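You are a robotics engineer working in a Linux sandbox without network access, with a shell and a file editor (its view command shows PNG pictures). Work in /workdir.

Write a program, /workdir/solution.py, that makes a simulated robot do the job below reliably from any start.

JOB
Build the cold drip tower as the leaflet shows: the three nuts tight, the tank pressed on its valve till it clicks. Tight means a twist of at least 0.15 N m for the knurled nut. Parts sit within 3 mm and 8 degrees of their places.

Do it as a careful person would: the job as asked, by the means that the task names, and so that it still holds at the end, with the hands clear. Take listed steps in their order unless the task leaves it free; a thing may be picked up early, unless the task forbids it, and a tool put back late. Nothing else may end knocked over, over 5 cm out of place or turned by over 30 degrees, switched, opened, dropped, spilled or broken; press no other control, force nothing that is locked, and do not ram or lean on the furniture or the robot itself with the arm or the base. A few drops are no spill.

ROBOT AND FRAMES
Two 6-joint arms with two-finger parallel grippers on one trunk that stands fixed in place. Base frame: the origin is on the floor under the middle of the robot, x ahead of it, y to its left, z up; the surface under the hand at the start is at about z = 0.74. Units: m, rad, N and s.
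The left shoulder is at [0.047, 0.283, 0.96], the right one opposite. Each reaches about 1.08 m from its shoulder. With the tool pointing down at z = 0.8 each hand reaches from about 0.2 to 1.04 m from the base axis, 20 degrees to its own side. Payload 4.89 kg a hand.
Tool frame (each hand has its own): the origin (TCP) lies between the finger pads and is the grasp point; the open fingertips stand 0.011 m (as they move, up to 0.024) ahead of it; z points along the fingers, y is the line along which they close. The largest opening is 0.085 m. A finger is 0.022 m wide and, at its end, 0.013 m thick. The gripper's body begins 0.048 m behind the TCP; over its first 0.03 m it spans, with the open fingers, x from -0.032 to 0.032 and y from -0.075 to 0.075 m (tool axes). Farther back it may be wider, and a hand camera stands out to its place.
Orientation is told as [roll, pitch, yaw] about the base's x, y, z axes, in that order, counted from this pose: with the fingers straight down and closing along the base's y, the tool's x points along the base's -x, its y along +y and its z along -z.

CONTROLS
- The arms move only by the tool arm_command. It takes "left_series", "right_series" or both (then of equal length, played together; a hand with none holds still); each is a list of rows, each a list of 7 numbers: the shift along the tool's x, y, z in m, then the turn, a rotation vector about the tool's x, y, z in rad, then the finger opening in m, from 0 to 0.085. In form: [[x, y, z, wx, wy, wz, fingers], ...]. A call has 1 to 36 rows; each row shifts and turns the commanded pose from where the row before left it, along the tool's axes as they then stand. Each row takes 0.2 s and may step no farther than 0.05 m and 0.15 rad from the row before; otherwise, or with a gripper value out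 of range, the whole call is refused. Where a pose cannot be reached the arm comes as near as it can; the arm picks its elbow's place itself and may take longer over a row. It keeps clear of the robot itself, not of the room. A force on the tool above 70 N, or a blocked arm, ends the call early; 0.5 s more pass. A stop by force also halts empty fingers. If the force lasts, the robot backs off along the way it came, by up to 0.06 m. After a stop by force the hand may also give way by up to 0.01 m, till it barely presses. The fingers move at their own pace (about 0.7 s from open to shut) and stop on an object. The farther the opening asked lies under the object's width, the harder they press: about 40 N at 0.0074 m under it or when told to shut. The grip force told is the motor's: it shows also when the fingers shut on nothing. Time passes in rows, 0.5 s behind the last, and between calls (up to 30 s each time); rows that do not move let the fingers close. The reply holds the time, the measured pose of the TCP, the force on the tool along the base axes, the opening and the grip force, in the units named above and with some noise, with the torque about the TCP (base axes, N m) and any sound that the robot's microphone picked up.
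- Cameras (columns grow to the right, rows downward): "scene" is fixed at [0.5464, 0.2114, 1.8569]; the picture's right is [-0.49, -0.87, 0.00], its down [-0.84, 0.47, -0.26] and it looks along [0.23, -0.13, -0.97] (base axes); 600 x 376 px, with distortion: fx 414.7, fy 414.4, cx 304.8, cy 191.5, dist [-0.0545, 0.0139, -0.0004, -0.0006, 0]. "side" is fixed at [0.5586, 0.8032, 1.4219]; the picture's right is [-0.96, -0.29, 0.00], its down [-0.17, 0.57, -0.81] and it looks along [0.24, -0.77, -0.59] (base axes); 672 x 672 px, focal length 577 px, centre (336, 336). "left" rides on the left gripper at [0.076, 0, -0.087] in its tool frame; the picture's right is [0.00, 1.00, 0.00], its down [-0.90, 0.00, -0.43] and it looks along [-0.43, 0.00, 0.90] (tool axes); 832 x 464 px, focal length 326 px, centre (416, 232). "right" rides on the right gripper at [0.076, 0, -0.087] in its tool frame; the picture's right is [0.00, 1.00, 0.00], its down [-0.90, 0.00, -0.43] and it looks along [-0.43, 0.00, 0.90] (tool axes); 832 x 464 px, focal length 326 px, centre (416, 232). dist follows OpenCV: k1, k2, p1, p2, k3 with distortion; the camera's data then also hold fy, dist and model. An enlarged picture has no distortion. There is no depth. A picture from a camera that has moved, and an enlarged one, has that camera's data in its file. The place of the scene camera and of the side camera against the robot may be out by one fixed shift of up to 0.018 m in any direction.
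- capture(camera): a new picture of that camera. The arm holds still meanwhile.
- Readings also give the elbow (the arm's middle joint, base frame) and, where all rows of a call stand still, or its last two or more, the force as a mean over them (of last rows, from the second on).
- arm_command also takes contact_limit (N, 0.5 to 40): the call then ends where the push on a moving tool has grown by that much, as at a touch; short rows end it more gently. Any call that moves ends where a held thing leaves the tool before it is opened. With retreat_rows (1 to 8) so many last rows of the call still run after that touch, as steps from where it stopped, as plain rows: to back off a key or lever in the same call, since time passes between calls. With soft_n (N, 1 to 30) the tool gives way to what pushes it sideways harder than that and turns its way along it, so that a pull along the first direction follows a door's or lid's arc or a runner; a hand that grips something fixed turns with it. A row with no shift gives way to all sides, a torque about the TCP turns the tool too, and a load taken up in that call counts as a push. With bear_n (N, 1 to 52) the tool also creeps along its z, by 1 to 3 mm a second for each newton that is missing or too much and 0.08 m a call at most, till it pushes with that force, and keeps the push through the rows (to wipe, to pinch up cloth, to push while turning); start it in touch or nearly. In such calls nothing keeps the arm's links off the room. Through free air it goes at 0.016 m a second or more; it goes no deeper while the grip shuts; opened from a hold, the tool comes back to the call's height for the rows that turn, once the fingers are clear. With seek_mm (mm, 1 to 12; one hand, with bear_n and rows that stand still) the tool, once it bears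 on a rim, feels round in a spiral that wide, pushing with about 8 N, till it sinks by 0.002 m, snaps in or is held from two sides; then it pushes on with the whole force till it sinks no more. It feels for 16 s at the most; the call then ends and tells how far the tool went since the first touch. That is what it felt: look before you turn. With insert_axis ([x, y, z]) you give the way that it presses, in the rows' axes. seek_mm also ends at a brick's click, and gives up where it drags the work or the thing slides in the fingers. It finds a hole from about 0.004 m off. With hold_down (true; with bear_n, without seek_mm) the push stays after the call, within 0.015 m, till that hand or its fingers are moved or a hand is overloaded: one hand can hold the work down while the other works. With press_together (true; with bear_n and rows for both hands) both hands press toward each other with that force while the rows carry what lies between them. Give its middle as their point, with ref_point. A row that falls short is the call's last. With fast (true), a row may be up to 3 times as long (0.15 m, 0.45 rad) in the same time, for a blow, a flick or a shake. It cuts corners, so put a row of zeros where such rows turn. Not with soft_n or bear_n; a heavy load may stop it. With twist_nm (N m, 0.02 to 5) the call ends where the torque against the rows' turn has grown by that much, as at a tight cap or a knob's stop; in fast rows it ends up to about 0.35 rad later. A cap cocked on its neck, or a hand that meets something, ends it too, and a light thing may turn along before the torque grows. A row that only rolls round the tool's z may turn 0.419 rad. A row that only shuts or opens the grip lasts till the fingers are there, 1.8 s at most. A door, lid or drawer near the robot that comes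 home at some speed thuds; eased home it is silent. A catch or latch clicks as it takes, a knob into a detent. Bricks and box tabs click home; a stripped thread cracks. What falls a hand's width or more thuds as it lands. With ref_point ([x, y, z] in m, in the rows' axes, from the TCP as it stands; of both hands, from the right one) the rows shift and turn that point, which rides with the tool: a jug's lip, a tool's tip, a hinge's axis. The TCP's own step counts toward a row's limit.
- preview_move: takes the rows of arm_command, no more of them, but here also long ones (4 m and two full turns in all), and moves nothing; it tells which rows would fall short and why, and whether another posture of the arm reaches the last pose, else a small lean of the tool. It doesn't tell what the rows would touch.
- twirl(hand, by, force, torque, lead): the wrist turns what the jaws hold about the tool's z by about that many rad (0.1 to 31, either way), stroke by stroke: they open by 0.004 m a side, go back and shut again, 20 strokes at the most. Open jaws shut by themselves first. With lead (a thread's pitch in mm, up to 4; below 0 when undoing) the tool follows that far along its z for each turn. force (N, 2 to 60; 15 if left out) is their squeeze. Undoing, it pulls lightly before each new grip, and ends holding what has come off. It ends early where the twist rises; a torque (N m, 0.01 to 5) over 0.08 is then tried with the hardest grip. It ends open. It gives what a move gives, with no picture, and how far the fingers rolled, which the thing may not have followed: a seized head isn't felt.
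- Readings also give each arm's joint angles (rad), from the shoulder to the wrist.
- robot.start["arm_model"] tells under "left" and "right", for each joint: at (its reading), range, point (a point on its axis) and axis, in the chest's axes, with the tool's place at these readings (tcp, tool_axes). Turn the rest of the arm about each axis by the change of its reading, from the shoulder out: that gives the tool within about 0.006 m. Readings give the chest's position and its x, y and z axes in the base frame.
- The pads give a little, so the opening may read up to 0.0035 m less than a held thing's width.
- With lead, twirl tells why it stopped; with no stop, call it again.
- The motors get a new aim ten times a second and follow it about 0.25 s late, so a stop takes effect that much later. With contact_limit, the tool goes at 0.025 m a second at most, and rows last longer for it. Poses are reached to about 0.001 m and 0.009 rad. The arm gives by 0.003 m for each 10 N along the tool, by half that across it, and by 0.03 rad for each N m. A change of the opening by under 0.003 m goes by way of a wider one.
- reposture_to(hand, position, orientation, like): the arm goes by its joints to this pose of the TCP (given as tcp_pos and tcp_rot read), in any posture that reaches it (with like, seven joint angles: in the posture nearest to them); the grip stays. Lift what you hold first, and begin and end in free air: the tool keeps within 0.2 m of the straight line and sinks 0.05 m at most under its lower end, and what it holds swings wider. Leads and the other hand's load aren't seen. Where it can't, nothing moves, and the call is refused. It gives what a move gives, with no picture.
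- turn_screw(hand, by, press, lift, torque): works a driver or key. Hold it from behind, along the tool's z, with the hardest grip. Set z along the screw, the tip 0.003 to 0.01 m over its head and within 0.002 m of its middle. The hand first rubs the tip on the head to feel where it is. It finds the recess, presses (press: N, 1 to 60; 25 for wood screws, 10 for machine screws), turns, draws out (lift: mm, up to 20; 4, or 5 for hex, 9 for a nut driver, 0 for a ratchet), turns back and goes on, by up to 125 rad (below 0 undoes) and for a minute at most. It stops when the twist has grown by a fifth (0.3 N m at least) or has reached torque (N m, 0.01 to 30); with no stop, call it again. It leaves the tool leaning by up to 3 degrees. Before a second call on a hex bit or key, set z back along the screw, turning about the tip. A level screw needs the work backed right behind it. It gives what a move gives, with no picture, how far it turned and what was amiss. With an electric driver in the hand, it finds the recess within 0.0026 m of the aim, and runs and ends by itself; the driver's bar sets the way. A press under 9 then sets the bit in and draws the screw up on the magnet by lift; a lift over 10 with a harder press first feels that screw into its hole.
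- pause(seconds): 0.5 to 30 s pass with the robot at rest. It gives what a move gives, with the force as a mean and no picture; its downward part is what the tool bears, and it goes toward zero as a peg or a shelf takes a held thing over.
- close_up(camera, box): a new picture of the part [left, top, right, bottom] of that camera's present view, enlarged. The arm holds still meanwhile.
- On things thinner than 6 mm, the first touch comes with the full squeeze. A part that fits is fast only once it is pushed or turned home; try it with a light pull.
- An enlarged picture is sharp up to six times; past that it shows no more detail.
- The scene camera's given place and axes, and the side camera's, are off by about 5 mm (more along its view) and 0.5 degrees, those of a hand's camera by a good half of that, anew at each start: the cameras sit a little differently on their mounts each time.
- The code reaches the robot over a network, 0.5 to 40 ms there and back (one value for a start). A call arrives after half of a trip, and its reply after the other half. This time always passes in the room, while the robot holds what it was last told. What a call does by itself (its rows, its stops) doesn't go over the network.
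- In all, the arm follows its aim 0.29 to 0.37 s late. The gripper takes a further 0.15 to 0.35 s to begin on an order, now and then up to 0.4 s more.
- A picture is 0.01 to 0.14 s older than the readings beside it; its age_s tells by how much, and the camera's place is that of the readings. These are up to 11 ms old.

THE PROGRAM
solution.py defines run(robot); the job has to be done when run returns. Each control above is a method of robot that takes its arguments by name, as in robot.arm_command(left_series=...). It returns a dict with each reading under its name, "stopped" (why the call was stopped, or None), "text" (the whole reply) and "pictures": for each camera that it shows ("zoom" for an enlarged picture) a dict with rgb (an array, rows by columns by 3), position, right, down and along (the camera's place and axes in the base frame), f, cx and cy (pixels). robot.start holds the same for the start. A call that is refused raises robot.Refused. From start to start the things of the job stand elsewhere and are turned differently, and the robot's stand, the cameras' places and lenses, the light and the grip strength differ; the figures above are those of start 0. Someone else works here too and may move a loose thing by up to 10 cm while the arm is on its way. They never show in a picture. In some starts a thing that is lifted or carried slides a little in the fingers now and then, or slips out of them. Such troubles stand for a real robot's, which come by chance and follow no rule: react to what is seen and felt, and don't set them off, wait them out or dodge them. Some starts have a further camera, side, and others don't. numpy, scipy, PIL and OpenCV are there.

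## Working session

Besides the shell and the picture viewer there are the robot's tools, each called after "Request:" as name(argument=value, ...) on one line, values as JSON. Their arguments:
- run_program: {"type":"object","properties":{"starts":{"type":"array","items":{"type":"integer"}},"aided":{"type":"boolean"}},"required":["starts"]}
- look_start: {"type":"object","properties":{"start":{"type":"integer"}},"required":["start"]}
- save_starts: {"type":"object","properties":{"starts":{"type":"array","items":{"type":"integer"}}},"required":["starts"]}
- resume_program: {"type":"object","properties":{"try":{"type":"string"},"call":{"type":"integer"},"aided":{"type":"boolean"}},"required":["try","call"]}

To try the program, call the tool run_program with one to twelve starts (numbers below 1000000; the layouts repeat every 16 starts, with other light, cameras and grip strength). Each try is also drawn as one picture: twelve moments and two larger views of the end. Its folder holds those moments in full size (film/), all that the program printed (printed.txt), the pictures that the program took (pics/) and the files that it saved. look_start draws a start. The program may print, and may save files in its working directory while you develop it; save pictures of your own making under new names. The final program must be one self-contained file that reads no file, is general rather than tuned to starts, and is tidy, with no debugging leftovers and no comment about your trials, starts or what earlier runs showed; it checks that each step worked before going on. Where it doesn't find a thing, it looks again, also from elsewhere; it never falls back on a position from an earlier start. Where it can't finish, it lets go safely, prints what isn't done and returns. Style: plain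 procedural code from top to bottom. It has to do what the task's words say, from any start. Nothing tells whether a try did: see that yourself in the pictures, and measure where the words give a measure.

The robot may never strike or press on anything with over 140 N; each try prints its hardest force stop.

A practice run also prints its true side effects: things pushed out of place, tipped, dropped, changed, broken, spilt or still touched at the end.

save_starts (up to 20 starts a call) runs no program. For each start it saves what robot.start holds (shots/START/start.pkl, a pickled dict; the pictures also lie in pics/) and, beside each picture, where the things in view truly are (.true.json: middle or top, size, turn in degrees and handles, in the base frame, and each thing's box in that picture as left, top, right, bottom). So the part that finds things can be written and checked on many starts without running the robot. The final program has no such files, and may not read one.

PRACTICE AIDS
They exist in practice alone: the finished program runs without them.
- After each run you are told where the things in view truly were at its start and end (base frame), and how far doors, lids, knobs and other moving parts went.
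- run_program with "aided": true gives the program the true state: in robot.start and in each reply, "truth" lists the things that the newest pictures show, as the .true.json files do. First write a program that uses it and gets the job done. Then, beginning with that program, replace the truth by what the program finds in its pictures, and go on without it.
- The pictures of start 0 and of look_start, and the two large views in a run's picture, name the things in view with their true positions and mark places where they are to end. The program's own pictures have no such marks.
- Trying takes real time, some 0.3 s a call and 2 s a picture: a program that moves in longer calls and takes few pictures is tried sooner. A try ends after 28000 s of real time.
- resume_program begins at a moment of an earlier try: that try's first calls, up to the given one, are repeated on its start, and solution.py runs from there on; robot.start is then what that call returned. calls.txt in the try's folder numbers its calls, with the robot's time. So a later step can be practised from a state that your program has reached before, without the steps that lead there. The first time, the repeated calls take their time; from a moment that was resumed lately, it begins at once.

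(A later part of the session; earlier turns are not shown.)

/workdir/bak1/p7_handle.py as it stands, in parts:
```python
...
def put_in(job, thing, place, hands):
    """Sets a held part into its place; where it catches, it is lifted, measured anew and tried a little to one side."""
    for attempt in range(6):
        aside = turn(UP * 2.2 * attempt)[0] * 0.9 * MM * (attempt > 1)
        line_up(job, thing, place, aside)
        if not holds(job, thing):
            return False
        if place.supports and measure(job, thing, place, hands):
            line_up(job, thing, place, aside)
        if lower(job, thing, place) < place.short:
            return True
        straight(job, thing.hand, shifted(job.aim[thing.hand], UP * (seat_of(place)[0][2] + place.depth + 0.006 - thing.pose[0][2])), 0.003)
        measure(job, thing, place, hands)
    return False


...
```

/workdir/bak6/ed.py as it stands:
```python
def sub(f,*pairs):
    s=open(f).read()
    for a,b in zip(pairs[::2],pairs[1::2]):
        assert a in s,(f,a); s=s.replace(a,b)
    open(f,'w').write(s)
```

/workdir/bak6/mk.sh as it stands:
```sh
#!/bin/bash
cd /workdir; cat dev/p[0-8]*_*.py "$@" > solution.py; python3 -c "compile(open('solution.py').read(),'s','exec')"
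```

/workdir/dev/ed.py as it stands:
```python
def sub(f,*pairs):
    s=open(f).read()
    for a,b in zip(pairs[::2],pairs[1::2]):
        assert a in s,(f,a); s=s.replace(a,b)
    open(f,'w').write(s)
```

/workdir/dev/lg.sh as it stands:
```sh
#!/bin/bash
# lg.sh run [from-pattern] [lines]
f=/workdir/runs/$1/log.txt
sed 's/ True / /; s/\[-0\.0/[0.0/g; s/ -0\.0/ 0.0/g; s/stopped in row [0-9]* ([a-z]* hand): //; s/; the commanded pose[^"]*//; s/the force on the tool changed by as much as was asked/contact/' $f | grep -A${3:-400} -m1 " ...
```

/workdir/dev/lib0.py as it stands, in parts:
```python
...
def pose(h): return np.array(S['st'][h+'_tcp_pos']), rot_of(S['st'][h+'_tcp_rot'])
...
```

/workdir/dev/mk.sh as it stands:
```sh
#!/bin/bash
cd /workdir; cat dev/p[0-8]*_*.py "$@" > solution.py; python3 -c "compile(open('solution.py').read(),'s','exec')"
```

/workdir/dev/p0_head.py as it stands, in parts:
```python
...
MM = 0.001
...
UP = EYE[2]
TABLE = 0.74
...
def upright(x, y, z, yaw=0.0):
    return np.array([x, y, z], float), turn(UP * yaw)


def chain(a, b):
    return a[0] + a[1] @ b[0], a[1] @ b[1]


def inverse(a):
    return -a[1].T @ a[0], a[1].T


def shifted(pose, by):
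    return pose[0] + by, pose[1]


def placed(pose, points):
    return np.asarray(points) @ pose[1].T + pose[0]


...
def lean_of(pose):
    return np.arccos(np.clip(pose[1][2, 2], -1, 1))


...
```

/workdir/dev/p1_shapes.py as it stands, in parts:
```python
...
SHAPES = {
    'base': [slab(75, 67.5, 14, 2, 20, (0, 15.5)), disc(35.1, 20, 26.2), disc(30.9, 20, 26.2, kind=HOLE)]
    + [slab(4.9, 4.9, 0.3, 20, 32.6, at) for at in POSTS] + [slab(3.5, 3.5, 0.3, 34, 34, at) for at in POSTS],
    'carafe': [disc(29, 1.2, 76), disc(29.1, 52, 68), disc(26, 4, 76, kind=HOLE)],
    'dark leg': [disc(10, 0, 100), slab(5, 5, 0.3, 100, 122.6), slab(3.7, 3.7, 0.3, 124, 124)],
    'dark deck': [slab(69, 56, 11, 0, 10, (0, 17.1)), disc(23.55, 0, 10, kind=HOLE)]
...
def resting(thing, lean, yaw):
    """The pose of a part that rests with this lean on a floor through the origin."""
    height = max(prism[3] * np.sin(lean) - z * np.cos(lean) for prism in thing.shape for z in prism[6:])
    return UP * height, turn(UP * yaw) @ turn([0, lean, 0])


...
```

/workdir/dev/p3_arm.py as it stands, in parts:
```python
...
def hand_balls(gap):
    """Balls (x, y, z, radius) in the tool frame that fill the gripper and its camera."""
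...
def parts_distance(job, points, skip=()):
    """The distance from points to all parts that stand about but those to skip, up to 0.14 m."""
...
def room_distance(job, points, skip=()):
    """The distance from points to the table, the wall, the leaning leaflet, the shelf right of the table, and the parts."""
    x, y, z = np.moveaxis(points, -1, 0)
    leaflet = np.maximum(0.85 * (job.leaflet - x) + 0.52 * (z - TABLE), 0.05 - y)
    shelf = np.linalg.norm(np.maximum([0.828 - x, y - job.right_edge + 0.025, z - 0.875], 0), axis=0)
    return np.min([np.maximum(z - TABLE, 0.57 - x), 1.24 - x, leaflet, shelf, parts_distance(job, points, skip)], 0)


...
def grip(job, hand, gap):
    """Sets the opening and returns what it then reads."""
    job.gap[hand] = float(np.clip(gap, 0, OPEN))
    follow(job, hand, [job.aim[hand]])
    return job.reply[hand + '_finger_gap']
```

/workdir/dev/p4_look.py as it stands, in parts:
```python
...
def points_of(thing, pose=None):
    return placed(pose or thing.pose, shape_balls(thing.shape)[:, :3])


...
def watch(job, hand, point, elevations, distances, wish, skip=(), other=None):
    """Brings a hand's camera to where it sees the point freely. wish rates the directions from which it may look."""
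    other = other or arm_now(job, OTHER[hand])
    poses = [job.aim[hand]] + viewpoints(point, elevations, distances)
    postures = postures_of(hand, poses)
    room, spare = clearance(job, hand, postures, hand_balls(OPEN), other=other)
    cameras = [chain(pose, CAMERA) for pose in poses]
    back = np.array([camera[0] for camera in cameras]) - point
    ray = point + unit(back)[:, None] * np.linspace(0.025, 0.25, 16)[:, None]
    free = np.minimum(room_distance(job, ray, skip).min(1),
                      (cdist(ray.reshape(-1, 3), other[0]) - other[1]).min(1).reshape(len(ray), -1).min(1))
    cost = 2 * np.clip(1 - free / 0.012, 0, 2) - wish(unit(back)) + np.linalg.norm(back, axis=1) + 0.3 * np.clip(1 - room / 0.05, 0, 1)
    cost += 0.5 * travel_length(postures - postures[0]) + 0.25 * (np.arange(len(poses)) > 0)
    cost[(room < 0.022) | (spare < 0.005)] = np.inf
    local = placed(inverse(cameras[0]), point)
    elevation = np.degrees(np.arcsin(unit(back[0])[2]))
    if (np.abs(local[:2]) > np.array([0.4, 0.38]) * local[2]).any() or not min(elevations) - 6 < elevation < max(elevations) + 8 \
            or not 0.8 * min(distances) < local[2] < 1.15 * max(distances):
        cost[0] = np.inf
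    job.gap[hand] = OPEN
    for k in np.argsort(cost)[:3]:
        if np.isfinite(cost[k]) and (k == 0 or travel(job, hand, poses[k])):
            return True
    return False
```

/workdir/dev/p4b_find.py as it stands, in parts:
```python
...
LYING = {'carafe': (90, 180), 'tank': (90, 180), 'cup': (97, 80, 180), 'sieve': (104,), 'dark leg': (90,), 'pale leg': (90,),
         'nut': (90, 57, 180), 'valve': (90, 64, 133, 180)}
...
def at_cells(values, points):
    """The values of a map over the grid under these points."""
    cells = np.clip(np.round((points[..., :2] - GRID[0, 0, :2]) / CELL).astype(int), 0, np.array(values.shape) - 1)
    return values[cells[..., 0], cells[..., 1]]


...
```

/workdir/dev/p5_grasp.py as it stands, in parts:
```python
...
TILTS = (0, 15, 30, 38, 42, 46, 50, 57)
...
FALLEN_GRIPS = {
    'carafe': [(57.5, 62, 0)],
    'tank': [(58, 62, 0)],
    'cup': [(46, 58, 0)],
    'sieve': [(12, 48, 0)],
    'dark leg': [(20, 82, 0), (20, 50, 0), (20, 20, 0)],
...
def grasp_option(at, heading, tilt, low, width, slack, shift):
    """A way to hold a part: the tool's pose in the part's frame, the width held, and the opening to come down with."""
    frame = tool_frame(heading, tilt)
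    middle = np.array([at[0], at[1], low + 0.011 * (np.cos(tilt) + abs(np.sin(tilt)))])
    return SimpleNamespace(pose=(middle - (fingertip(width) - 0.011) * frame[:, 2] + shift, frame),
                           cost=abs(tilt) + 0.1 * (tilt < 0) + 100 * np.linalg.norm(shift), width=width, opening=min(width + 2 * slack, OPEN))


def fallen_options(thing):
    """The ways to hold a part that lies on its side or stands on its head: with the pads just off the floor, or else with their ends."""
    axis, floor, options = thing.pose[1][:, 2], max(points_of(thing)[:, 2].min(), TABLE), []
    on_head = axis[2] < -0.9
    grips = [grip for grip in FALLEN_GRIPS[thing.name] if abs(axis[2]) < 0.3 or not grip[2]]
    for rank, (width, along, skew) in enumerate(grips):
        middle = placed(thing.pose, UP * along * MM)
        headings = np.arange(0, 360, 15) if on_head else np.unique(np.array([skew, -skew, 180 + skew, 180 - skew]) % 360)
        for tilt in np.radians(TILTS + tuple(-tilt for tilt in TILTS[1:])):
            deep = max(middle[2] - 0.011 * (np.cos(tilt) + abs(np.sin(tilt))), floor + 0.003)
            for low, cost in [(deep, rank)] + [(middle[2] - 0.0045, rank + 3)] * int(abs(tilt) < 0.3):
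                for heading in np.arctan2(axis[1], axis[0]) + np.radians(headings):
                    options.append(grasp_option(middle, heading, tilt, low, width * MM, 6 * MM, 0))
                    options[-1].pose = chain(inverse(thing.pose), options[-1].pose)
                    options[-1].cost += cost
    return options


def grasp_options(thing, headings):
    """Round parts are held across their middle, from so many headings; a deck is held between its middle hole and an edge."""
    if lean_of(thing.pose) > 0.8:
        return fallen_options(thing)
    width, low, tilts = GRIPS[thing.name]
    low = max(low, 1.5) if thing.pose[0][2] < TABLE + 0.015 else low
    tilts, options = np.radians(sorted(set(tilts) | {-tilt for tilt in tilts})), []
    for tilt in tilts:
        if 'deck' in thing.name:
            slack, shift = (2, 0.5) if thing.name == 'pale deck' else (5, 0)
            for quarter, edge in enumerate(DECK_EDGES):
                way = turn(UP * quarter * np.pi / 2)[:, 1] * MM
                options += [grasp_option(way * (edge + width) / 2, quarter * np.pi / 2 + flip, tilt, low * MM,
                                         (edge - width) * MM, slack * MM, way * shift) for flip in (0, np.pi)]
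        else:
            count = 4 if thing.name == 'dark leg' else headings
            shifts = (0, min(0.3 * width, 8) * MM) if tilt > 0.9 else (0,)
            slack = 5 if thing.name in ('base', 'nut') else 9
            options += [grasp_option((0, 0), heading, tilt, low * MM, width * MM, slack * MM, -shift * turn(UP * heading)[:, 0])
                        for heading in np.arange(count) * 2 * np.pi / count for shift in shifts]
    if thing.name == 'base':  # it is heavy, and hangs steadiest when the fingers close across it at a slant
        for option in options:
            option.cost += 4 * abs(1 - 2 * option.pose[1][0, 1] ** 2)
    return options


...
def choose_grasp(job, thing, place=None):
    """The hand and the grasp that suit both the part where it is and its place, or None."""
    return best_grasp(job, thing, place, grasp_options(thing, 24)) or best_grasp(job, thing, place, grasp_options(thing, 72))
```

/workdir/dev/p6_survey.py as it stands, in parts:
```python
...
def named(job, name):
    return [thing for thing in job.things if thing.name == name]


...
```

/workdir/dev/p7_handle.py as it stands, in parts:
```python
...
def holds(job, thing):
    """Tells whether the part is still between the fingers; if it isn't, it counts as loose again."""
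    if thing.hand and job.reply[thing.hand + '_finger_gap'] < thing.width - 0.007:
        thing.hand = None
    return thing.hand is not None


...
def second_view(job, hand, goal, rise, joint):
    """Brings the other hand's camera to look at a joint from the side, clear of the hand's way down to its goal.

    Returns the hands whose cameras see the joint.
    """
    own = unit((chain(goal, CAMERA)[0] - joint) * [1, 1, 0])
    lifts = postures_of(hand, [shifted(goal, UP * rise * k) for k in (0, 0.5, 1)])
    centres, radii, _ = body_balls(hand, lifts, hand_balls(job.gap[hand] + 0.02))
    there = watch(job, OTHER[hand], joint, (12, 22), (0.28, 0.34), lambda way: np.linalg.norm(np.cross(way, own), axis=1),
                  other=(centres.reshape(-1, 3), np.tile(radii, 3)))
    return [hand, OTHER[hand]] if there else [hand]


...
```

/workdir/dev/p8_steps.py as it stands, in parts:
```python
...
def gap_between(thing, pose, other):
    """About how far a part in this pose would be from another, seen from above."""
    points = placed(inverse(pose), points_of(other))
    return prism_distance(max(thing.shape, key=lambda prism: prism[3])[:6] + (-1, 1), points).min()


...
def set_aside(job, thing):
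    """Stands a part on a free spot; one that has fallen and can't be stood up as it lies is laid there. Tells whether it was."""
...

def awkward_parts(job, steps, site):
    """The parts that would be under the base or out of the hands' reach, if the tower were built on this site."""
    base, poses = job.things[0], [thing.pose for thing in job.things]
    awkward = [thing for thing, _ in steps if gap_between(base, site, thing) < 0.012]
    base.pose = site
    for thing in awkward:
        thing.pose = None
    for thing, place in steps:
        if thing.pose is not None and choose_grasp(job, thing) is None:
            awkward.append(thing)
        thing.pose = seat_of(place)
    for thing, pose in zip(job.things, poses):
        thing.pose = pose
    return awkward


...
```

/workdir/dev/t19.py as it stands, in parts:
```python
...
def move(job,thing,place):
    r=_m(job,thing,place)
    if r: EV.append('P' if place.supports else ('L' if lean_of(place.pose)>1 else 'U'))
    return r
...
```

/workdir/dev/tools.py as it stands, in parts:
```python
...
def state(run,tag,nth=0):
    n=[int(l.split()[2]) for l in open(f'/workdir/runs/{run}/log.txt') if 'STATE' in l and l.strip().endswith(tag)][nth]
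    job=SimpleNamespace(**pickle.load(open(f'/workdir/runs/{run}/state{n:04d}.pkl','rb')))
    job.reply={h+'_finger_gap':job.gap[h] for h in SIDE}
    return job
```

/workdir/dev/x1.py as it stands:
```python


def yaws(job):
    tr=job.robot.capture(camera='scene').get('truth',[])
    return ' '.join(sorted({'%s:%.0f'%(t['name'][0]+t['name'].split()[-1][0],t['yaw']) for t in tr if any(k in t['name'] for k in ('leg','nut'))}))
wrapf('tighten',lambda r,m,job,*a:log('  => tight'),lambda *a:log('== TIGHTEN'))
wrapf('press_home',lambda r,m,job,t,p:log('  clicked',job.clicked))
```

```bash
cd /workdir/dev; python3 - <<'E'
from ed import sub
sub('p4_look.py','''    free = np.minimum(room_distance(job, ray, skip).min(1),
                      (cdist(ray.reshape(-1, 3), other[0]) - other[1]).min(1).reshape(len(ray), -1).min(1))
''','''    past_arm = (cdist(ray.reshape(-1, 3), other[0]) - other[1]).min(1).reshape(len(ray), -1)
    free = np.minimum(room_distance(job, ray, skip), past_arm + 0.008).min(1)
''')
E
python3 t37.py 034 032; sed -i 's/lambda way: np.linalg.norm(np.cross(way, own), axis=1)/lambda way: 2 * np.linalg.norm(np.cross(way, own), axis=1)/' p7_handle.py;  python3 t37.py 034 032
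```

```text
carafe     n=17 az pct [57. 72. 80. 83. 84. 87.] el [20. 20. 20.]
dark leg   n=51 az pct [42. 54. 65. 67. 78. 78.] el [10. 20. 21.]
dark deck  n=17 az pct [74. 83. 85. 85. 85. 86.] el [10. 10. 20.]
cup        n=17 az pct [69. 71. 73. 80. 84. 88.] el [10. 20. 20.]
sieve      n=17 az pct [45. 54. 57. 71. 72. 83.] el [10. 20. 20.]
plate      n=20 az pct [44. 44. 45. 59. 83. 89.] el [10. 20. 21.]
pale leg   n=48 az pct [67. 69. 70. 81. 86. 88.] el [10. 10. 10.]
pale deck  n=16 az pct [72. 83. 84. 84. 85. 85.] el [20. 21. 21.]
nut        n=45 az pct [41. 44. 45. 47. 48. 84.] el [10. 10. 20.]
valve      n=15 az pct [29. 36. 45. 51. 57. 76.] el [14. 20. 21.]
tank       n=15 az pct [73. 75. 81. 84. 84. 85.] el [10. 10. 10.]
lid        n=15 az pct [48. 50. 62. 82. 85. 86.] el [10. 20. 21.]
carafe     n=17 az pct [75. 81. 81. 84. 85. 87.] el [20. 20. 20.]
dark leg   n=51 az pct [42. 54. 66. 78. 78. 89.] el [10. 20. 21.]
dark deck  n=17 az pct [83. 84. 85. 85. 86. 86.] el [10. 10. 20.]
cup        n=17 az pct [72. 77. 81. 84. 85. 88.] el [20. 20. 20.]
sieve      n=17 az pct [56. 56. 58. 71. 72. 85.] el [10. 20. 20.]
plate      n=20 az pct [44. 45. 71. 82. 87. 89.] el [10. 20. 20.]
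pale leg   n=48 az pct [67. 80. 82. 85. 87. 88.] el [10. 10. 21.]
pale deck  n=16 az pct [83. 84. 84. 84. 85. 85.] el [20. 21. 21.]
nut        n=45 az pct [41. 45. 47. 49. 76. 88.] el [10. 10. 21.]
valve      n=15 az pct [44. 46. 50. 56. 63. 79.] el [20. 20. 21.]
tank       n=15 az pct [81. 82. 83. 84. 85. 87.] el [10. 10. 10.]
lid        n=15 az pct [69. 82. 84. 85. 86. 87.] el [10. 10. 20.]
```

```bash
cd /workdir/dev; sed -i 's/lambda way: 2 \* np.linalg.norm(np.cross(way, own), axis=1)/lambda way: np.linalg.norm(np.cross(way, own), axis=1)/' p7_handle.py; cat t19.py; cat t17.py; ./lg.sh 035_start239 "MOVE carafe" 14; ./lg.sh 035_start236 "MOVE carafe" 14
```

```text
# dry recovery: python3 dev/t19.py run name nth trials seed
import sys,os,json,glob,pickle
run_,name,nth,N,seed=sys.argv[1],sys.argv[2],int(sys.argv[3]),int(sys.argv[4]),int(sys.argv[5])
sys.argv=['x','%d'%(900+seed)]
exec(open('/workdir/dev/t17.py').read().split('run(Fake())')[0])
def dump_state(*a): pass
def measure(*a): return True
def look(job,hand,*a,**k): return dict(camera=chain(tool_pose(job,hand),CAMERA))
def refit(job,p,t,pose,*a): return SimpleNamespace(pose=pose,quality=0.9,marks=[])
EV=[]
_m=move
def move(job,thing,place):
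    r=_m(job,thing,place)
    if r: EV.append('P' if place.supports else ('L' if lean_of(place.pose)>1 else 'U'))
    return r
rng=np.random.default_rng(seed)
def load():
    n=[int(l.split()[2]) for l in open(f'/workdir/runs/{run_}/log.txt') if 'STATE' in l and l.strip().endswith(name)][nth]
    job=SimpleNamespace(**pickle.load(open(f'/workdir/runs/{run_}/state{n:04d}.pkl','rb')))
    job.robot=Counter(Fake()); job.reply=job.robot.start; job.aim={h:tool_pose(job,h) for h in SIDE}; job.leaflet=1.03; job.bumps=0; job.right_edge=GRID[job.on_table][:,1].min(); JOB[0]=job
    job.table_room,job.tray_room=job.table_room[-len(GRID):],job.tray_room[-len(GRID):]
    job.rims=getattr(job,'rims',job.table_room<-1)
    for t in job.things: t.shape=SHAPES[t.name]
    return job
for k in range(N):
    job=load(); steps=leaflet_steps(job); thing,place=[s for s in steps if not s[0].built][0]
    while True:
        lean=rng.choice(LYING[thing.name]); yaw=rng.uniform(0,6.28); at=np.array([rng.uniform(0.63,1.0),rng.uniform(-0.45,0.3),TABLE])
        thing.pose=shifted(resting(thing,np.radians(lean),yaw),at)
        if parts_distance(job,points_of(thing),[thing]).min()>0.004 and points_of(thing)[:,0].min()>0.6: break
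    EV.clear(); t0=time.process_time(); ok=False; gap=parts_distance(job,points_of(thing),[thing]).min(); d=np.linalg.norm((at-job.site[0])[:2])
    for attempt in range(4):
        if move(job,thing,place): ok=True; break
        if attempt==3 or not set_aside(job,thing): break
    print(thing.name,lean,'%3.0f'%np.degrees(yaw),at[:2].round(2),'gap %.3f site %.2f'%(gap,d),''.join(EV),'OK' if ok else 'FAIL','%.0fs'%(time.process_time()-t0),flush=True)
# dry run with the survey replaced by stored poses and all fits succeeding
import sys,os,json,glob,pickle
s=int(sys.argv[1]); os.makedirs('/tmp/f_start%d'%s,exist_ok=True); os.chdir('/tmp/f_start%d'%s); open('log.txt','w')
src=open('/workdir/dev/t6.py').read().split('for v in')[0]; exec(src)
V=pickle.load(open(sys.argv[2],'rb')) if len(sys.argv)>2 else None
def survey(job):
    JOB[0]=job
    pics=take_round(job)
    for t,(k,q) in zip(job.things,V['things']): t.pose=q
    job.table_room,job.tray_room=V['table_room'],V['tray_room']; job.right_edge=GRID[V['on_table']][:,1].min(); job.rims=V.get('rims',V['table_room']<-1)
def fit(pictures,shape,pose,*a,**k): return SimpleNamespace(pose=pose,quality=0.9,marks=[])
_ac=Fake.arm_command
def ac(s,**k):
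    job=JOB[0]
    for h in SIDE:
        rows=k.get(h+'_series')
        if rows and 'contact_limit' in k and STOP[0] is not None: k[h+'_series']=[list(np.array(STOP[0])/36)+[0,0,0,rows[0][6]]]*36
    r=_ac(s,**k)
    for h in SIDE:
        if k.get(h+'_series') and WID[0] and WID[0][0]==h and r[h+'_finger_gap']<WID[0][1]: r[h+'_finger_gap']=WID[0][1]-0.002
    return r
STOP=[None];WID=[None];Fake.arm_command=ac
_pu=pick_up
def pick_up(job,thing,hand,o): WID[0]=(hand,o.width); return _pu(job,thing,hand,o)
def lower(job,thing,place): straight(job,thing.hand,shifted(job.aim[thing.hand],-UP*(thing.pose[0][2]-seat_of(place)[0][2]))); return 0
_lg=let_go
def let_go(job,thing,h): WID[0]=None; _lg(job,thing,h)
Fake.twirl=lambda s,**k: dict(s.now,text='twist')
run(Fake()); os.system("grep -v 'meas[0-9]\\|lower\\|=> True' log.txt | cut -c1-110")
 228 == MOVE carafe [1001.0 -505.9 742.6] y0.0 l1.3 to [772.7 79.2 759.3] y-90.0 l0.0
 234   hover c80 c77 d [-2.7 1.5 0.0] l0.4 TRUE[1.7 -0.6 -2.6] y-98 l0
 244   pick right tilt 15 w58  gap 0.0575 38.8
 248     ! right ['the held thing left the tool
 248     ! travel failed right [770.4 78.1 848.3] the held thing left the tool
 307   look_again carafe c46 c56 c60 c74 c90 c60 c57 c73 [992.8 -424.5 768.9] y-84.3 l90.2
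 307   => False carafe [992.8 -424.5 768.9] y-84.3 l90.2 seat [220.1 -503.7 9.6]
 312 END cpu 101
 150 == MOVE carafe [1116.1 -379.1 741.9] y0.0 l1.2 to [747.7 -52.1 759.6] y-89.9 l0.0
 160   hover c79 c83 d [-4.8 0.9 0.0] l0.1 TRUE[3.7 -0.8 -1.9] y-117 l0
 171   pick right tilt 38 w58  gap 0.058 38.7
 176   DROP carafe [877.5 -98.1 854.6] y10.6 l5.4
 178     ! right ['heard: thud']
 179     ! travel failed right [742.6 -53.3 849.1] None
 353 END cpu 139
```

```bash
cd /workdir/dev; cat > t38.py <<'E'
# how often a fallen part can be grasped at all: python3 t38.py name trials
from tools import *
import tools,time
name,N=sys.argv[1],int(sys.argv[2]); rng=np.random.default_rng(0)
runs=[os.path.basename(d) for d in sorted(glob.glob('/workdir/runs/03[24]_*'))]
res=[]; t0=time.time()
for k in range(N):
    run=runs[k%len(runs)]
    try: job=state(run,name,-1)
    except Exception: continue
    for t in job.things: t.shape=SHAPES[t.name]
    if not job.things[0].built: continue
    thing=[t for t in named(job,name) if not t.built][0]; a,b=thing.pose[0].copy(),job.site[0]
    for _ in range(200):
        at=a+(b-a)*rng.uniform(0,0.8)+rng.normal(size=3)*0.07; at[2]=TABLE
        at[2]+=0.005*(at_cells(job.tray_room,at)>0)
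        thing.pose=shifted(resting(thing,np.radians(rng.choice(LYING[name][:1]*3+LYING[name])),rng.uniform(0,6.28)),at)
        P=points_of(thing)
        if parts_distance(job,P,[thing]).min()>0.001 and P[:,0].min()>0.6 and P[:,1].min()>job.right_edge and room_distance(job,P[P[:,2]>TABLE+0.004],[thing]).min()>0: break
    gap=parts_distance(job,P,[thing]).min()
    c=choose_grasp(job,thing); free=None
    if not c:
        keep=[t.pose for t in job.things]
        near=sorted([t for t in job.things if not t.built and t is not thing],key=lambda t:gap_between(thing,thing.pose,t) if 0 else cdist(points_of(t),P).min())
        for n,t in enumerate(near[:3]):
            t.pose=None
            if choose_grasp(job,thing): free=[u.name for u in near[:n+1]]; break
        print(run,at.round(2),'yaw %.0f lean %.0f gap %.3f'%(np.degrees(np.arctan2(thing.pose[1][1,2],thing.pose[1][0,2])),np.degrees(lean_of(thing.pose)),gap),free,flush=True)
    res.append(2 if c else 1 if free else 0)
print(name,'graspable',np.mean(np.array(res)==2).round(2),'with clearing',np.mean(np.array(res)>0).round(2),len(res),'%.0fs'%(time.time()-t0))
E
python3 t38.py carafe 100
```

```text
032_start209 [ 0.95 -0.18  0.74] yaw -66 lean 180 gap 0.007 ['dark leg']
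032_start218 [ 0.86 -0.37  0.74] yaw -26 lean 90 gap 0.005 ['valve']
032_start220 [ 0.94 -0.14  0.74] yaw -19 lean 90 gap 0.012 ['dark leg']
034_start225 [ 1.07 -0.19  0.74] yaw 173 lean 180 gap 0.107 None
032_start216 [ 0.95 -0.09  0.74] yaw -7 lean 90 gap 0.015 ['dark leg']
034_start225 [ 0.97 -0.08  0.74] yaw 117 lean 90 gap 0.014 ['valve']
034_start228 [1.01 0.02 0.74] yaw -7 lean 90 gap 0.004 None
032_start211 [ 0.85 -0.11  0.74] yaw -110 lean 90 gap 0.007 ['pale leg']
034_start225 [ 1.03 -0.04  0.74] yaw 139 lean 180 gap 0.030 None
032_start212 [ 0.82 -0.27  0.74] yaw 83 lean 90 gap 0.004 ['pale leg']
032_start220 [ 1.15 -0.41  0.74] yaw 170 lean 90 gap 0.140 None
034_start225 [ 0.96 -0.03  0.74] yaw -90 lean 90 gap 0.018 None
032_start209 [ 1.02 -0.13  0.74] yaw 24 lean 180 gap 0.059 ['dark leg']
032_start220 [ 1.06 -0.24  0.74] yaw -128 lean 90 gap 0.052 ['dark leg']
032_start216 [0.84 0.   0.74] yaw -103 lean 90 gap 0.002 ['valve', 'pale leg']
carafe graspable 0.84 with clearing 0.95 95 11s
```

```bash
cd /workdir/dev; python3 - <<'E'
from ed import sub
sub('p5_grasp.py','''                    options[-1].cost += cost
    return options
''','''                    options[-1].cost += cost
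    rolls = (-0.5, -0.25, 0.25, 0.5) if thing.shape[0][3] > 0.015 and not on_head else ()
    return options + [SimpleNamespace(**dict(vars(option), pose=chain(upright(0, 0, 0, roll), option.pose), cost=option.cost + 3 * abs(roll)))
                      for option in options for roll in rolls]
''','''    """The ways to hold a part that lies on its side or stands on its head: with the pads just off the floor, or else with their ends."""
''','''    """The ways to hold a part that lies on its side or stands on its head.

    The pads are just off the floor, or else they hold with their ends; round a thick part the hand may roll to one side.
    """
''')
sub('p8_steps.py','''def awkward_parts(job''','''def make_way(job, thing):
    """Sets aside a loose neighbour that keeps the hands from a part. Tells whether it did."""
    others = [other for other in job.things if other is not thing]
    loose = sorted((other for other in others if not other.built), key=lambda other: cdist(points_of(other), points_of(thing)).min())
    for neighbour in [] if holds(job, thing) else loose[:5]:
        others = [other for other in others if other is not neighbour]
        if choose_grasp(SimpleNamespace(**dict(vars(job), things=others)), thing):
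            return set_aside(job, neighbour)
    return False


def awkward_parts(job''','''        for attempt in range(4):
            if move(job, thing, place):
                break
            if attempt == 3 or not set_aside(job, thing):
''','''        for attempt in range(6):
            if move(job, thing, place):
                break
            if attempt == 5 or not (set_aside(job, thing) or make_way(job, thing)):
''')
E
sed -i 's/for attempt in range(4):/for attempt in range(6):/; s/if attempt==3 or not set_aside(job,thing): break/if attempt==5 or not (set_aside(job,thing) or make_way(job,thing)): break/' t19.py
python3 t38.py carafe 100;  python3 t38.py nut 100; python3 t38.py valve 60
```

```text
032_start209 [ 0.95 -0.18  0.74] yaw -66 lean 180 gap 0.007 ['dark leg']
032_start220 [ 0.94 -0.14  0.74] yaw -19 lean 90 gap 0.012 ['dark leg']
034_start225 [ 1.07 -0.19  0.74] yaw 173 lean 180 gap 0.107 None
032_start216 [ 0.95 -0.09  0.74] yaw -7 lean 90 gap 0.015 ['dark leg']
034_start228 [1.01 0.02 0.74] yaw -7 lean 90 gap 0.004 None
032_start211 [ 0.85 -0.11  0.74] yaw -110 lean 90 gap 0.007 ['pale leg']
034_start225 [ 1.03 -0.04  0.74] yaw 139 lean 180 gap 0.030 None
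032_start212 [ 0.82 -0.27  0.74] yaw 83 lean 90 gap 0.004 ['pale leg']
032_start220 [ 1.15 -0.41  0.74] yaw 170 lean 90 gap 0.140 None
032_start209 [ 1.02 -0.13  0.74] yaw 24 lean 180 gap 0.059 ['dark leg']
032_start216 [0.84 0.   0.74] yaw -103 lean 90 gap 0.002 ['valve', 'pale leg']
carafe graspable 0.88 with clearing 0.96 95 16s
034_start229 [0.87 0.05 0.74] yaw 24 lean 180 gap 0.006 None
034_start225 [0.94 0.19 0.74] yaw 33 lean 57 gap 0.057 None
032_start218 [0.8  0.06 0.74] yaw 154 lean 90 gap 0.005 ['tank']
nut graspable 0.97 with clearing 0.98 90 26s
032_start209 [0.85 0.05 0.74] yaw -32 lean 90 gap 0.029 None
034_start225 [0.96 0.08 0.74] yaw -16 lean 90 gap 0.082 None
032_start216 [0.86 0.11 0.74] yaw -32 lean 90 gap 0.034 None
032_start220 [ 0.91 -0.02  0.74] yaw 33 lean 64 gap 0.077 None
034_start231 [0.91 0.02 0.74] yaw -7 lean 90 gap 0.086 None
032_start216 [0.86 0.07 0.74] yaw 39 lean 90 gap 0.032 None
032_start220 [1.   0.07 0.74] yaw 15 lean 64 gap 0.140 None
034_start229 [0.68 0.09 0.74] yaw 70 lean 133 gap 0.019 None
valve graspable 0.84 with clearing 0.84 51 9s
```

```bash
cd /workdir/dev; python3 - <<'E'
from ed import sub
sub('p5_grasp.py','''    rolls = (-0.5, -0.25, 0.25, 0.5) if thing.shape[0][3] > 0.015 and not on_head else ()
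''','''    rolls = () if on_head else (-0.5, -0.25, 0.25, 0.5)
''','; round a thick part the hand may roll to one side.','; the hand may roll to one side round the part.')
E
python3 t38.py nut 100 & python3 t38.py valve 60; wait; for s in 1 2; do (python3 t19.py /dev/null x 0 0 0 2>/dev/null; cd /workdir; python3 dev/t19.py 032_start21$((s*2+1)) carafe -1 12 $s) & done; wait
```

```text
034_start225 [0.96 0.08 0.74] yaw -16 lean 90 gap 0.082 None
032_start216 [0.86 0.07 0.74] yaw 39 lean 90 gap 0.032 ['tank']
034_start229 [0.87 0.05 0.74] yaw 24 lean 180 gap 0.006 None
valve graspable 0.96 with clearing 0.98 51 18s
032_start218 [0.8  0.06 0.74] yaw 154 lean 90 gap 0.005 ['tank']
nut graspable 0.98 with clearing 0.99 90 96s
carafe 90 261 [ 0.83 -0.24] gap 0.005 site 0.33 LP OK 2s
carafe 90 216 [ 0.9  -0.31] gap 0.016 site 0.40 UP OK 3s
carafe 180 349 [ 0.82 -0.36] gap 0.011 site 0.45 LP OK 9s
carafe 180  99 [ 0.87 -0.03] gap 0.019 site 0.16 LP OK 9s
carafe 90 141 [ 0.7  -0.19] gap 0.038 site 0.25 P OK 1s
carafe 90 224 [0.92 0.01] gap 0.005 site 0.16 LP OK 3s
carafe 90 186 [0.85 0.2 ] gap 0.007 site 0.18 P OK 1s
carafe 180 188 [ 0.71 -0.37] gap 0.070 site 0.43 LP OK 8s
carafe 180  14 [ 0.83 -0.11] gap 0.023 site 0.19 LP OK 10s
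carafe 180 276 [ 0.78 -0.3 ] gap 0.066 site 0.36 LP OK 8s
carafe 180  22 [0.87 0.19] gap 0.012 site 0.15 LP OK 7s
carafe 90   7 [ 0.94 -0.38] gap 0.019 site 0.48 LP OK 3s
carafe 180 337 [ 0.91 -0.02] gap 0.016 site 0.19 LP OK 8s
carafe 180 289 [ 0.7  -0.39] gap 0.014 site 0.47 LP OK 9s
carafe 180 248 [ 0.84 -0.42] gap 0.004 site 0.48 LP OK 8s
carafe 90 107 [0.97 0.14] gap 0.010 site 0.25 P OK 1s
carafe 90  40 [0.65 0.29] gap 0.007 site 0.25 P OK 1s
carafe 90 132 [ 0.82 -0.44] gap 0.032 site 0.51 P OK 1sTraceback (most recent call last):
  File "/workdir/dev/t19.py", line 34, in <module>
    if attempt==5 or not (set_aside(job,thing) or make_way(job,thing)): break
                                                  ^^^^^^^^
NameError: name 'make_way' is not defined
```

```bash
cd /workdir/dev; python3 - <<'E'
import re
s=open('p5_grasp.py').read()
a=s.index('def fallen_options'); b=s.index('def grasp_options')
s=s[:a]+'''def rolled_options(thing, option, floor):
    """The same grasp of a lying part with the hand rolled round the part to either side, as far as the floor allows."""
    balls, options = hand_balls(option.opening), []
    for roll in (-0.5, -0.25, 0.25, 0.5):
        pose = chain(upright(0, 0, 0, roll), option.pose)
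        if (placed(chain(thing.pose, pose), balls[:, :3])[:, 2] - balls[:, 3]).min() > floor + MM:
            options.append(SimpleNamespace(pose=pose, cost=option.cost + 4 * abs(roll), width=option.width, opening=option.opening))
    return options


def fallen_options(thing):
    """The ways to hold a part that lies on its side or stands on its head: with the pads just off the floor, or else with their ends."""
    axis, floor, options = thing.pose[1][:, 2], max(points_of(thing)[:, 2].min(), TABLE), []
    on_head = axis[2] < -0.9
    grips = [grip for grip in FALLEN_GRIPS[thing.name] if abs(axis[2]) < 0.3 or not grip[2]]
    for rank, (width, along, skew) in enumerate(grips):
        middle = placed(thing.pose, UP * along * MM)
        headings = np.arange(0, 360, 15) if on_head else np.unique(np.array([skew, -skew, 180 + skew, 180 - skew]) % 360)
        for tilt in np.radians(TILTS + tuple(-tilt for tilt in TILTS[1:])):
            deep = max(middle[2] - 0.011 * (np.cos(tilt) + abs(np.sin(tilt))), floor + 0.003)
            for low, cost in [(deep, rank)] + [(middle[2] - 0.0045, rank + 3)] * int(abs(tilt) < 0.3):
                for heading in np.arctan2(axis[1], axis[0]) + np.radians(headings):
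                    option = grasp_option(middle, heading, tilt, low, width * MM, 6 * MM, 0)
                    option.pose, option.cost = chain(inverse(thing.pose), option.pose), option.cost + cost
                    options += [option] + ([] if on_head or skew else rolled_options(thing, option, floor))
    return options


'''+s[b:]
open('p5_grasp.py','w').write(s)
E
python3 t38.py nut 100 & python3 t38.py valve 60; python3 t38.py carafe 100 | tail -1; wait; ./mk.sh dev/dbg.py dev/x1.py; for s in 1 2; do (cd /workdir; python3 dev/t19.py 032_start21$((s*2+1)) carafe -1 20 $s | grep -v "P OK") & done; wait
```

```text
034_start225 [0.96 0.08 0.74] yaw -16 lean 90 gap 0.082 None
032_start216 [0.86 0.11 0.74] yaw -32 lean 90 gap 0.034 None
034_start229 [0.87 0.05 0.74] yaw 24 lean 180 gap 0.006 None
032_start216 [0.86 0.07 0.74] yaw 39 lean 90 gap 0.032 ['tank']
034_start229 [0.68 0.09 0.74] yaw 70 lean 133 gap 0.019 None
valve graspable 0.92 with clearing 0.94 51 9s
032_start218 [0.8  0.06 0.74] yaw 154 lean 90 gap 0.005 ['tank']
carafe graspable 0.88 with clearing 0.96 95 14s
nut graspable 0.98 with clearing 0.99 90 26s
carafe 180 103 [ 0.92 -0.26] gap 0.009 site 0.37 UUUUU FAIL 42s
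```

```bash
cd /workdir; python3 dev/t19.py 032_start215 carafe -1 20 2 | grep -n FAIL;  python3 dev/t19.py 032_start213 carafe -1 20 1 | grep -n FAIL; ls /tmp/f_start90*/; grep -n -B2 -A12 "False" /tmp/f_start90[12]/log.txt | grep -v "meas\|lower" | cut -c1-170 | tail -60
```

```text
19:carafe 180 103 [ 0.92 -0.26] gap 0.009 site 0.37 UUUUU FAIL 33s
/tmp/f_start900/:
log.txt

/tmp/f_start901/:
log.txt

/tmp/f_start902/:
log.txt

/tmp/f_start903/:
log.txt

/tmp/f_start904/:
log.txt
/tmp/f_start902/log.txt-291-  14   pick True right tilt 30 w58  gap 0.0555 0.0
/tmp/f_start902/log.txt-292-  30   => True carafe [736.2 55.2 760.0] y29.7 l0.0 seat [0.0 0.0 0.0]
/tmp/f_start902/log.txt-293-   0 == MOVE carafe [870.9 263.8 816.0] y-73.7 l180.0 to [736.2 55.2 760.0] y-90.3 l0.0
/tmp/f_start902/log.txt:294:   0   => False carafe [870.9 263.8 816.0] y-73.7 l180.0 seat [134.7 208.6 56.0]
/tmp/f_start902/log.txt-295-   0 == MOVE carafe [870.9 263.8 816.0] y-73.7 l180.0 to [724.0 -364.0 740.0] y-73.7 l0.0
/tmp/f_start902/log.txt:296:   0   => False carafe [870.9 263.8 816.0] y-73.7 l180.0 seat [146.9 627.8 76.0]
/tmp/f_start902/log.txt-297-   0 == MOVE carafe [870.9 263.8 816.0] y-73.7 l180.0 to [724.0 -424.0 740.0] y-73.7 l0.0
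/tmp/f_start902/log.txt:298:   0   => False carafe [870.9 263.8 816.0] y-73.7 l180.0 seat [146.9 687.8 76.0]
/tmp/f_start902/log.txt-299-   0 == MOVE carafe [870.9 263.8 816.0] y-73.7 l180.0 to [784.0 -340.0 740.0] y-73.7 l0.0
/tmp/f_start902/log.txt:300:   0   => False carafe [870.9 263.8 816.0] y-73.7 l180.0 seat [86.9 603.8 76.0]
/tmp/f_start902/log.txt-301-   0 == MOVE carafe [870.9 263.8 816.0] y-73.7 l180.0 to [664.0 -376.0 740.0] y-73.7 l0.0
/tmp/f_start902/log.txt:302:   0   => False carafe [870.9 263.8 816.0] y-73.7 l180.0 seat [206.9 639.8 76.0]
/tmp/f_start902/log.txt-303-   0 == MOVE carafe [870.9 263.8 816.0] y-73.7 l180.0 to [664.0 -436.0 740.0] y-73.7 l0.0
/tmp/f_start902/log.txt:304:   0   => False carafe [870.9 263.8 816.0] y-73.7 l180.0 seat [206.9 699.8 76.0]
/tmp/f_start902/log.txt-305-   0 == MOVE carafe [870.9 263.8 816.0] y-73.7 l180.0 to [784.0 -448.0 740.0] y-73.7 l0.0
/tmp/f_start902/log.txt:306:   0   => False carafe [870.9 263.8 816.0] y-73.7 l180.0 seat [86.9 711.8 76.0]
/tmp/f_start902/log.txt-307-   0 == MOVE carafe [870.9 263.8 816.0] y-73.7 l180.0 to [880.0 236.0 740.0] y-73.7 l0.0
/tmp/f_start902/log.txt:308:   0   => False carafe [870.9 263.8 816.0] y-73.7 l180.0 seat [-9.1 27.8 76.0]
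/tmp/f_start902/log.txt-309-   0 == MOVE carafe [870.9 263.8 816.0] y-73.7 l180.0 to [724.0 320.0 745.0] y-73.7 l0.0
/tmp/f_start902/log.txt:310:   0   => False carafe [870.9 263.8 816.0] y-73.7 l180.0 seat [146.9 -56.2 71.0]
/tmp/f_start902/log.txt-311-   0 == MOVE carafe [870.9 263.8 816.0] y-73.7 l180.0 to [760.0 -400.0 774.1] y180.0 l90.0
/tmp/f_start902/log.txt-312-   5   hover True  d [0.0 0.0 0.0] l180.0 
/tmp/f_start902/log.txt-313-  13   pick True right tilt 46 w58  gap 0.0555 0.0
/tmp/f_start902/log.txt-314-  24   => True carafe [760.0 -400.0 774.1] y-90.0 l90.0 seat [0.0 0.0 0.0]
/tmp/f_start902/log.txt-315-  24 == MOVE carafe [760.0 -400.0 774.1] y-90.0 l90.0 to [736.2 55.2 760.0] y-90.3 l0.0
/tmp/f_start902/log.txt-316-  28   hover True  d [0.0 0.0 0.0] l90.0 
/tmp/f_start902/log.txt-317-  36   pick True right tilt 30 w58  gap 0.0555 0.0
/tmp/f_start902/log.txt-318-  54   => True carafe [736.2 55.2 760.0] y104.7 l0.0 seat [0.0 0.0 0.0]
/tmp/f_start902/log.txt-319-   0 == MOVE carafe [902.7 211.6 769.1] y-31.2 l90.0 to [736.2 55.2 760.0] y-90.3 l0.0
/tmp/f_start902/log.txt:320:   0   => False carafe [902.7 211.6 769.1] y-31.2 l90.0 seat [166.4 156.4 9.1]
/tmp/f_start902/log.txt-321-   0 == MOVE carafe [902.7 211.6 769.1] y-31.2 l90.0 to [724.0 -364.0 740.0] y-31.2 l0.0
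/tmp/f_start902/log.txt:322:   0   => False carafe [902.7 211.6 769.1] y-31.2 l90.0 seat [178.7 575.6 29.1]
/tmp/f_start902/log.txt-323-   0 == MOVE carafe [902.7 211.6 769.1] y-31.2 l90.0 to [724.0 -424.0 740.0] y-31.2 l0.0
/tmp/f_start902/log.txt:324:   0   => False carafe [902.7 211.6 769.1] y-31.2 l90.0 seat [178.7 635.6 29.1]
/tmp/f_start902/log.txt-325-   0 == MOVE carafe [902.7 211.6 769.1] y-31.2 l90.0 to [784.0 -340.0 740.0] y-31.2 l0.0
/tmp/f_start902/log.txt:326:   0   => False carafe [902.7 211.6 769.1] y-31.2 l90.0 seat [118.7 551.6 29.1]
/tmp/f_start902/log.txt-327-   0 == MOVE carafe [902.7 211.6 769.1] y-31.2 l90.0 to [664.0 -376.0 740.0] y-31.2 l0.0
/tmp/f_start902/log.txt:328:   0   => False carafe [902.7 211.6 769.1] y-31.2 l90.0 seat [238.7 587.6 29.1]
/tmp/f_start902/log.txt-329-   0 == MOVE carafe [902.7 211.6 769.1] y-31.2 l90.0 to [664.0 -436.0 740.0] y-31.2 l0.0
/tmp/f_start902/log.txt:330:   0   => False carafe [902.7 211.6 769.1] y-31.2 l90.0 seat [238.7 647.6 29.1]
/tmp/f_start902/log.txt-331-   0 == MOVE carafe [902.7 211.6 769.1] y-31.2 l90.0 to [784.0 -448.0 740.0] y-31.2 l0.0
/tmp/f_start902/log.txt:332:   0   => False carafe [902.7 211.6 769.1] y-31.2 l90.0 seat [118.7 659.6 29.1]
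/tmp/f_start902/log.txt-333-   0 == MOVE carafe [902.7 211.6 769.1] y-31.2 l90.0 to [880.0 236.0 740.0] y-31.2 l0.0
/tmp/f_start902/log.txt:334:   0   => False carafe [902.7 211.6 769.1] y-31.2 l90.0 seat [22.7 -24.4 29.1]
/tmp/f_start902/log.txt-335-   0 == MOVE carafe [902.7 211.6 769.1] y-31.2 l90.0 to [748.0 -256.0 745.0] y-31.2 l0.0
/tmp/f_start902/log.txt:336:   0   => False carafe [902.7 211.6 769.1] y-31.2 l90.0 seat [154.7 467.6 24.1]
/tmp/f_start902/log.txt-337-   0 == MOVE carafe [902.7 211.6 769.1] y-31.2 l90.0 to [760.0 -400.0 774.1] y180.0 l90.0
/tmp/f_start902/log.txt:338:   0   => False carafe [902.7 211.6 769.1] y-31.2 l90.0 seat [142.7 611.6 -5.0]
/tmp/f_start902/log.txt-339-   0 == MOVE carafe [902.7 211.6 769.1] y-31.2 l90.0 to [724.0 -448.0 774.1] y180.0 l90.0
/tmp/f_start902/log.txt:340:   0   => False carafe [902.7 211.6 769.1] y-31.2 l90.0 seat [178.7 659.6 -5.0]
/tmp/f_start902/log.txt-341-   0 == MOVE carafe [902.7 211.6 769.1] y-31.2 l90.0 to [796.0 -448.0 774.1] y180.0 l90.0
/tmp/f_start902/log.txt:342:   0   => False carafe [902.7 211.6 769.1] y-31.2 l90.0 seat [106.7 659.6 -5.0]
/tmp/f_start902/log.txt-343-   0 == MOVE carafe [902.7 211.6 769.1] y-31.2 l90.0 to [688.0 -400.0 774.1] y180.0 l90.0
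/tmp/f_start902/log.txt-344-   5   hover True  d [0.0 0.0 0.0] l90.0 
/tmp/f_start902/log.txt-345-  12   pick True left tilt 14 w58  gap 0.0555 0.0
/tmp/f_start902/log.txt-346-  25   => True carafe [688.0 -400.0 774.1] y-90.0 l90.0 seat [0.0 0.0 0.0]
/tmp/f_start902/log.txt-347-  25 == MOVE carafe [688.0 -400.0 774.1] y-90.0 l90.0 to [736.2 55.2 760.0] y-90.3 l0.0
/tmp/f_start902/log.txt-348-  35   hover True  d [0.0 0.0 0.0] l90.0 
/tmp/f_start902/log.txt-349-  43   pick True right tilt 30 w58  gap 0.0555 0.0
/tmp/f_start902/log.txt-350-  62   => True carafe [736.2 55.2 760.0] y-0.3 l0.0 seat [0.0 0.0 0.0]
```

```bash
cd /workdir; grep -A150 "MOVE carafe \[9[12].\.. -2[56]" /tmp/f_start901/log.txt | grep -v "meas\|lower" | grep -v "=> False" | cut -c1-150 | grep -B1 -A4 "pick\|travel" | head -70
```

```text
   4   hover True  d [0.0 0.0 0.0] l0.0 
  11   pick True right tilt 15 w10  gap 0.008 0.0
  19   => True dark leg [724.0 -220.0 745.0] y90.1 l0.0 seat [0.0 0.0 0.0]
  19 == MOVE carafe [919.6 -261.5 816.0] y-76.5 l180.0 to [772.4 80.0 759.7] y-89.9 l0.0
  19 == MOVE carafe [919.6 -261.5 816.0] y-76.5 l180.0 to [832.0 -436.0 740.0] y-76.5 l0.0
  19 == MOVE carafe [919.6 -261.5 816.0] y-76.5 l180.0 to [712.0 -100.0 740.0] y-76.5 l0.0
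--
  22   hover True  d [0.0 0.0 0.0] l0.0 
  30   pick True right tilt 0 w20  gap 0.018000000000000002 0.0
  39   => True pale leg [712.0 -112.0 740.0] y75.1 l0.0 seat [0.0 0.0 0.0]
  39 == MOVE carafe [919.6 -261.5 816.0] y-76.5 l180.0 to [772.4 80.0 759.7] y-89.9 l0.0
  39 == MOVE carafe [919.6 -261.5 816.0] y-76.5 l180.0 to [832.0 -436.0 740.0] y-76.5 l0.0
  39 == MOVE carafe [919.6 -261.5 816.0] y-76.5 l180.0 to [844.0 -496.0 740.0] y-76.5 l0.0
--
  41   hover True  d [0.0 0.0 0.0] l0.0 
  49   pick True right tilt 15 w10  gap 0.008 0.0
  58   => True dark leg [784.0 -160.0 745.0] y105.1 l0.0 seat [0.0 0.0 0.0]
  58 == MOVE carafe [919.6 -261.5 816.0] y-76.5 l180.0 to [772.4 80.0 759.7] y-89.9 l0.0
  58 == MOVE carafe [919.6 -261.5 816.0] y-76.5 l180.0 to [832.0 -436.0 740.0] y-76.5 l0.0
  58 == MOVE carafe [919.6 -261.5 816.0] y-76.5 l180.0 to [844.0 -496.0 740.0] y-76.5 l0.0
--
  61   hover True  d [0.0 0.0 0.0] l0.0 
  68   pick True right tilt 15 w10  gap 0.008 0.0
  77   => True dark leg [796.0 -412.0 740.0] y75.1 l0.0 seat [0.0 0.0 0.0]
  77 == MOVE carafe [919.6 -261.5 816.0] y-76.5 l180.0 to [772.4 80.0 759.7] y-89.9 l0.0
  77 == MOVE carafe [919.6 -261.5 816.0] y-76.5 l180.0 to [856.0 -496.0 740.0] y-76.5 l0.0
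  77 == MOVE carafe [919.6 -261.5 816.0] y-76.5 l180.0 to [892.0 -448.0 740.0] y-76.5 l0.0
--
  79   hover True  d [0.0 0.0 0.0] l0.0 
  88   pick True right tilt 0 w20  gap 0.018000000000000002 0.0
  95   => True pale leg [820.0 -232.0 745.0] y75.1 l0.0 seat [0.0 0.0 0.0]
  95 == MOVE carafe [919.6 -261.5 816.0] y-76.5 l180.0 to [772.4 80.0 759.7] y-89.9 l0.0
   0 == MOVE carafe [856.3 -424.6 769.1] y-169.6 l90.0 to [772.4 80.0 759.7] y-89.9 l0.0
   3   hover True  d [0.0 0.0 0.0] l90.0 
  11   pick True right tilt 33 w58  gap 0.0555 0.0
  30   => True carafe [772.4 80.0 759.7] y-29.9 l0.0 seat [0.0 0.0 0.0]
```

```bash
cd /workdir/dev; for f in p[0-8]*_*.py; do python3 - $f <<'E'
import sys
f=sys.argv[1]; s=open(f).read().rstrip('\n')+('\n' if f.startswith('p8') else '\n\n\n'); open(f,'w').write(s)
E
done; ./mk.sh dev/dbg.py dev/x1.py; cd /workdir; python3 dev/t17.py 7 /workdir/runs/029_start176/survey.pkl | tail -12
```

```text
The dark leg is in place.
The dark leg is in place.
The dark leg is in place.
The dark deck is in place.
The cup is in place.
The sieve is in place.
The plate is in place.
The pale leg is in place.
The pale leg is in place.
The pale leg is in place.
The pale deck is in place.
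Stopped: a nut does not come tight. Not in place: tank, lid, valve, nut, nut, nut
```

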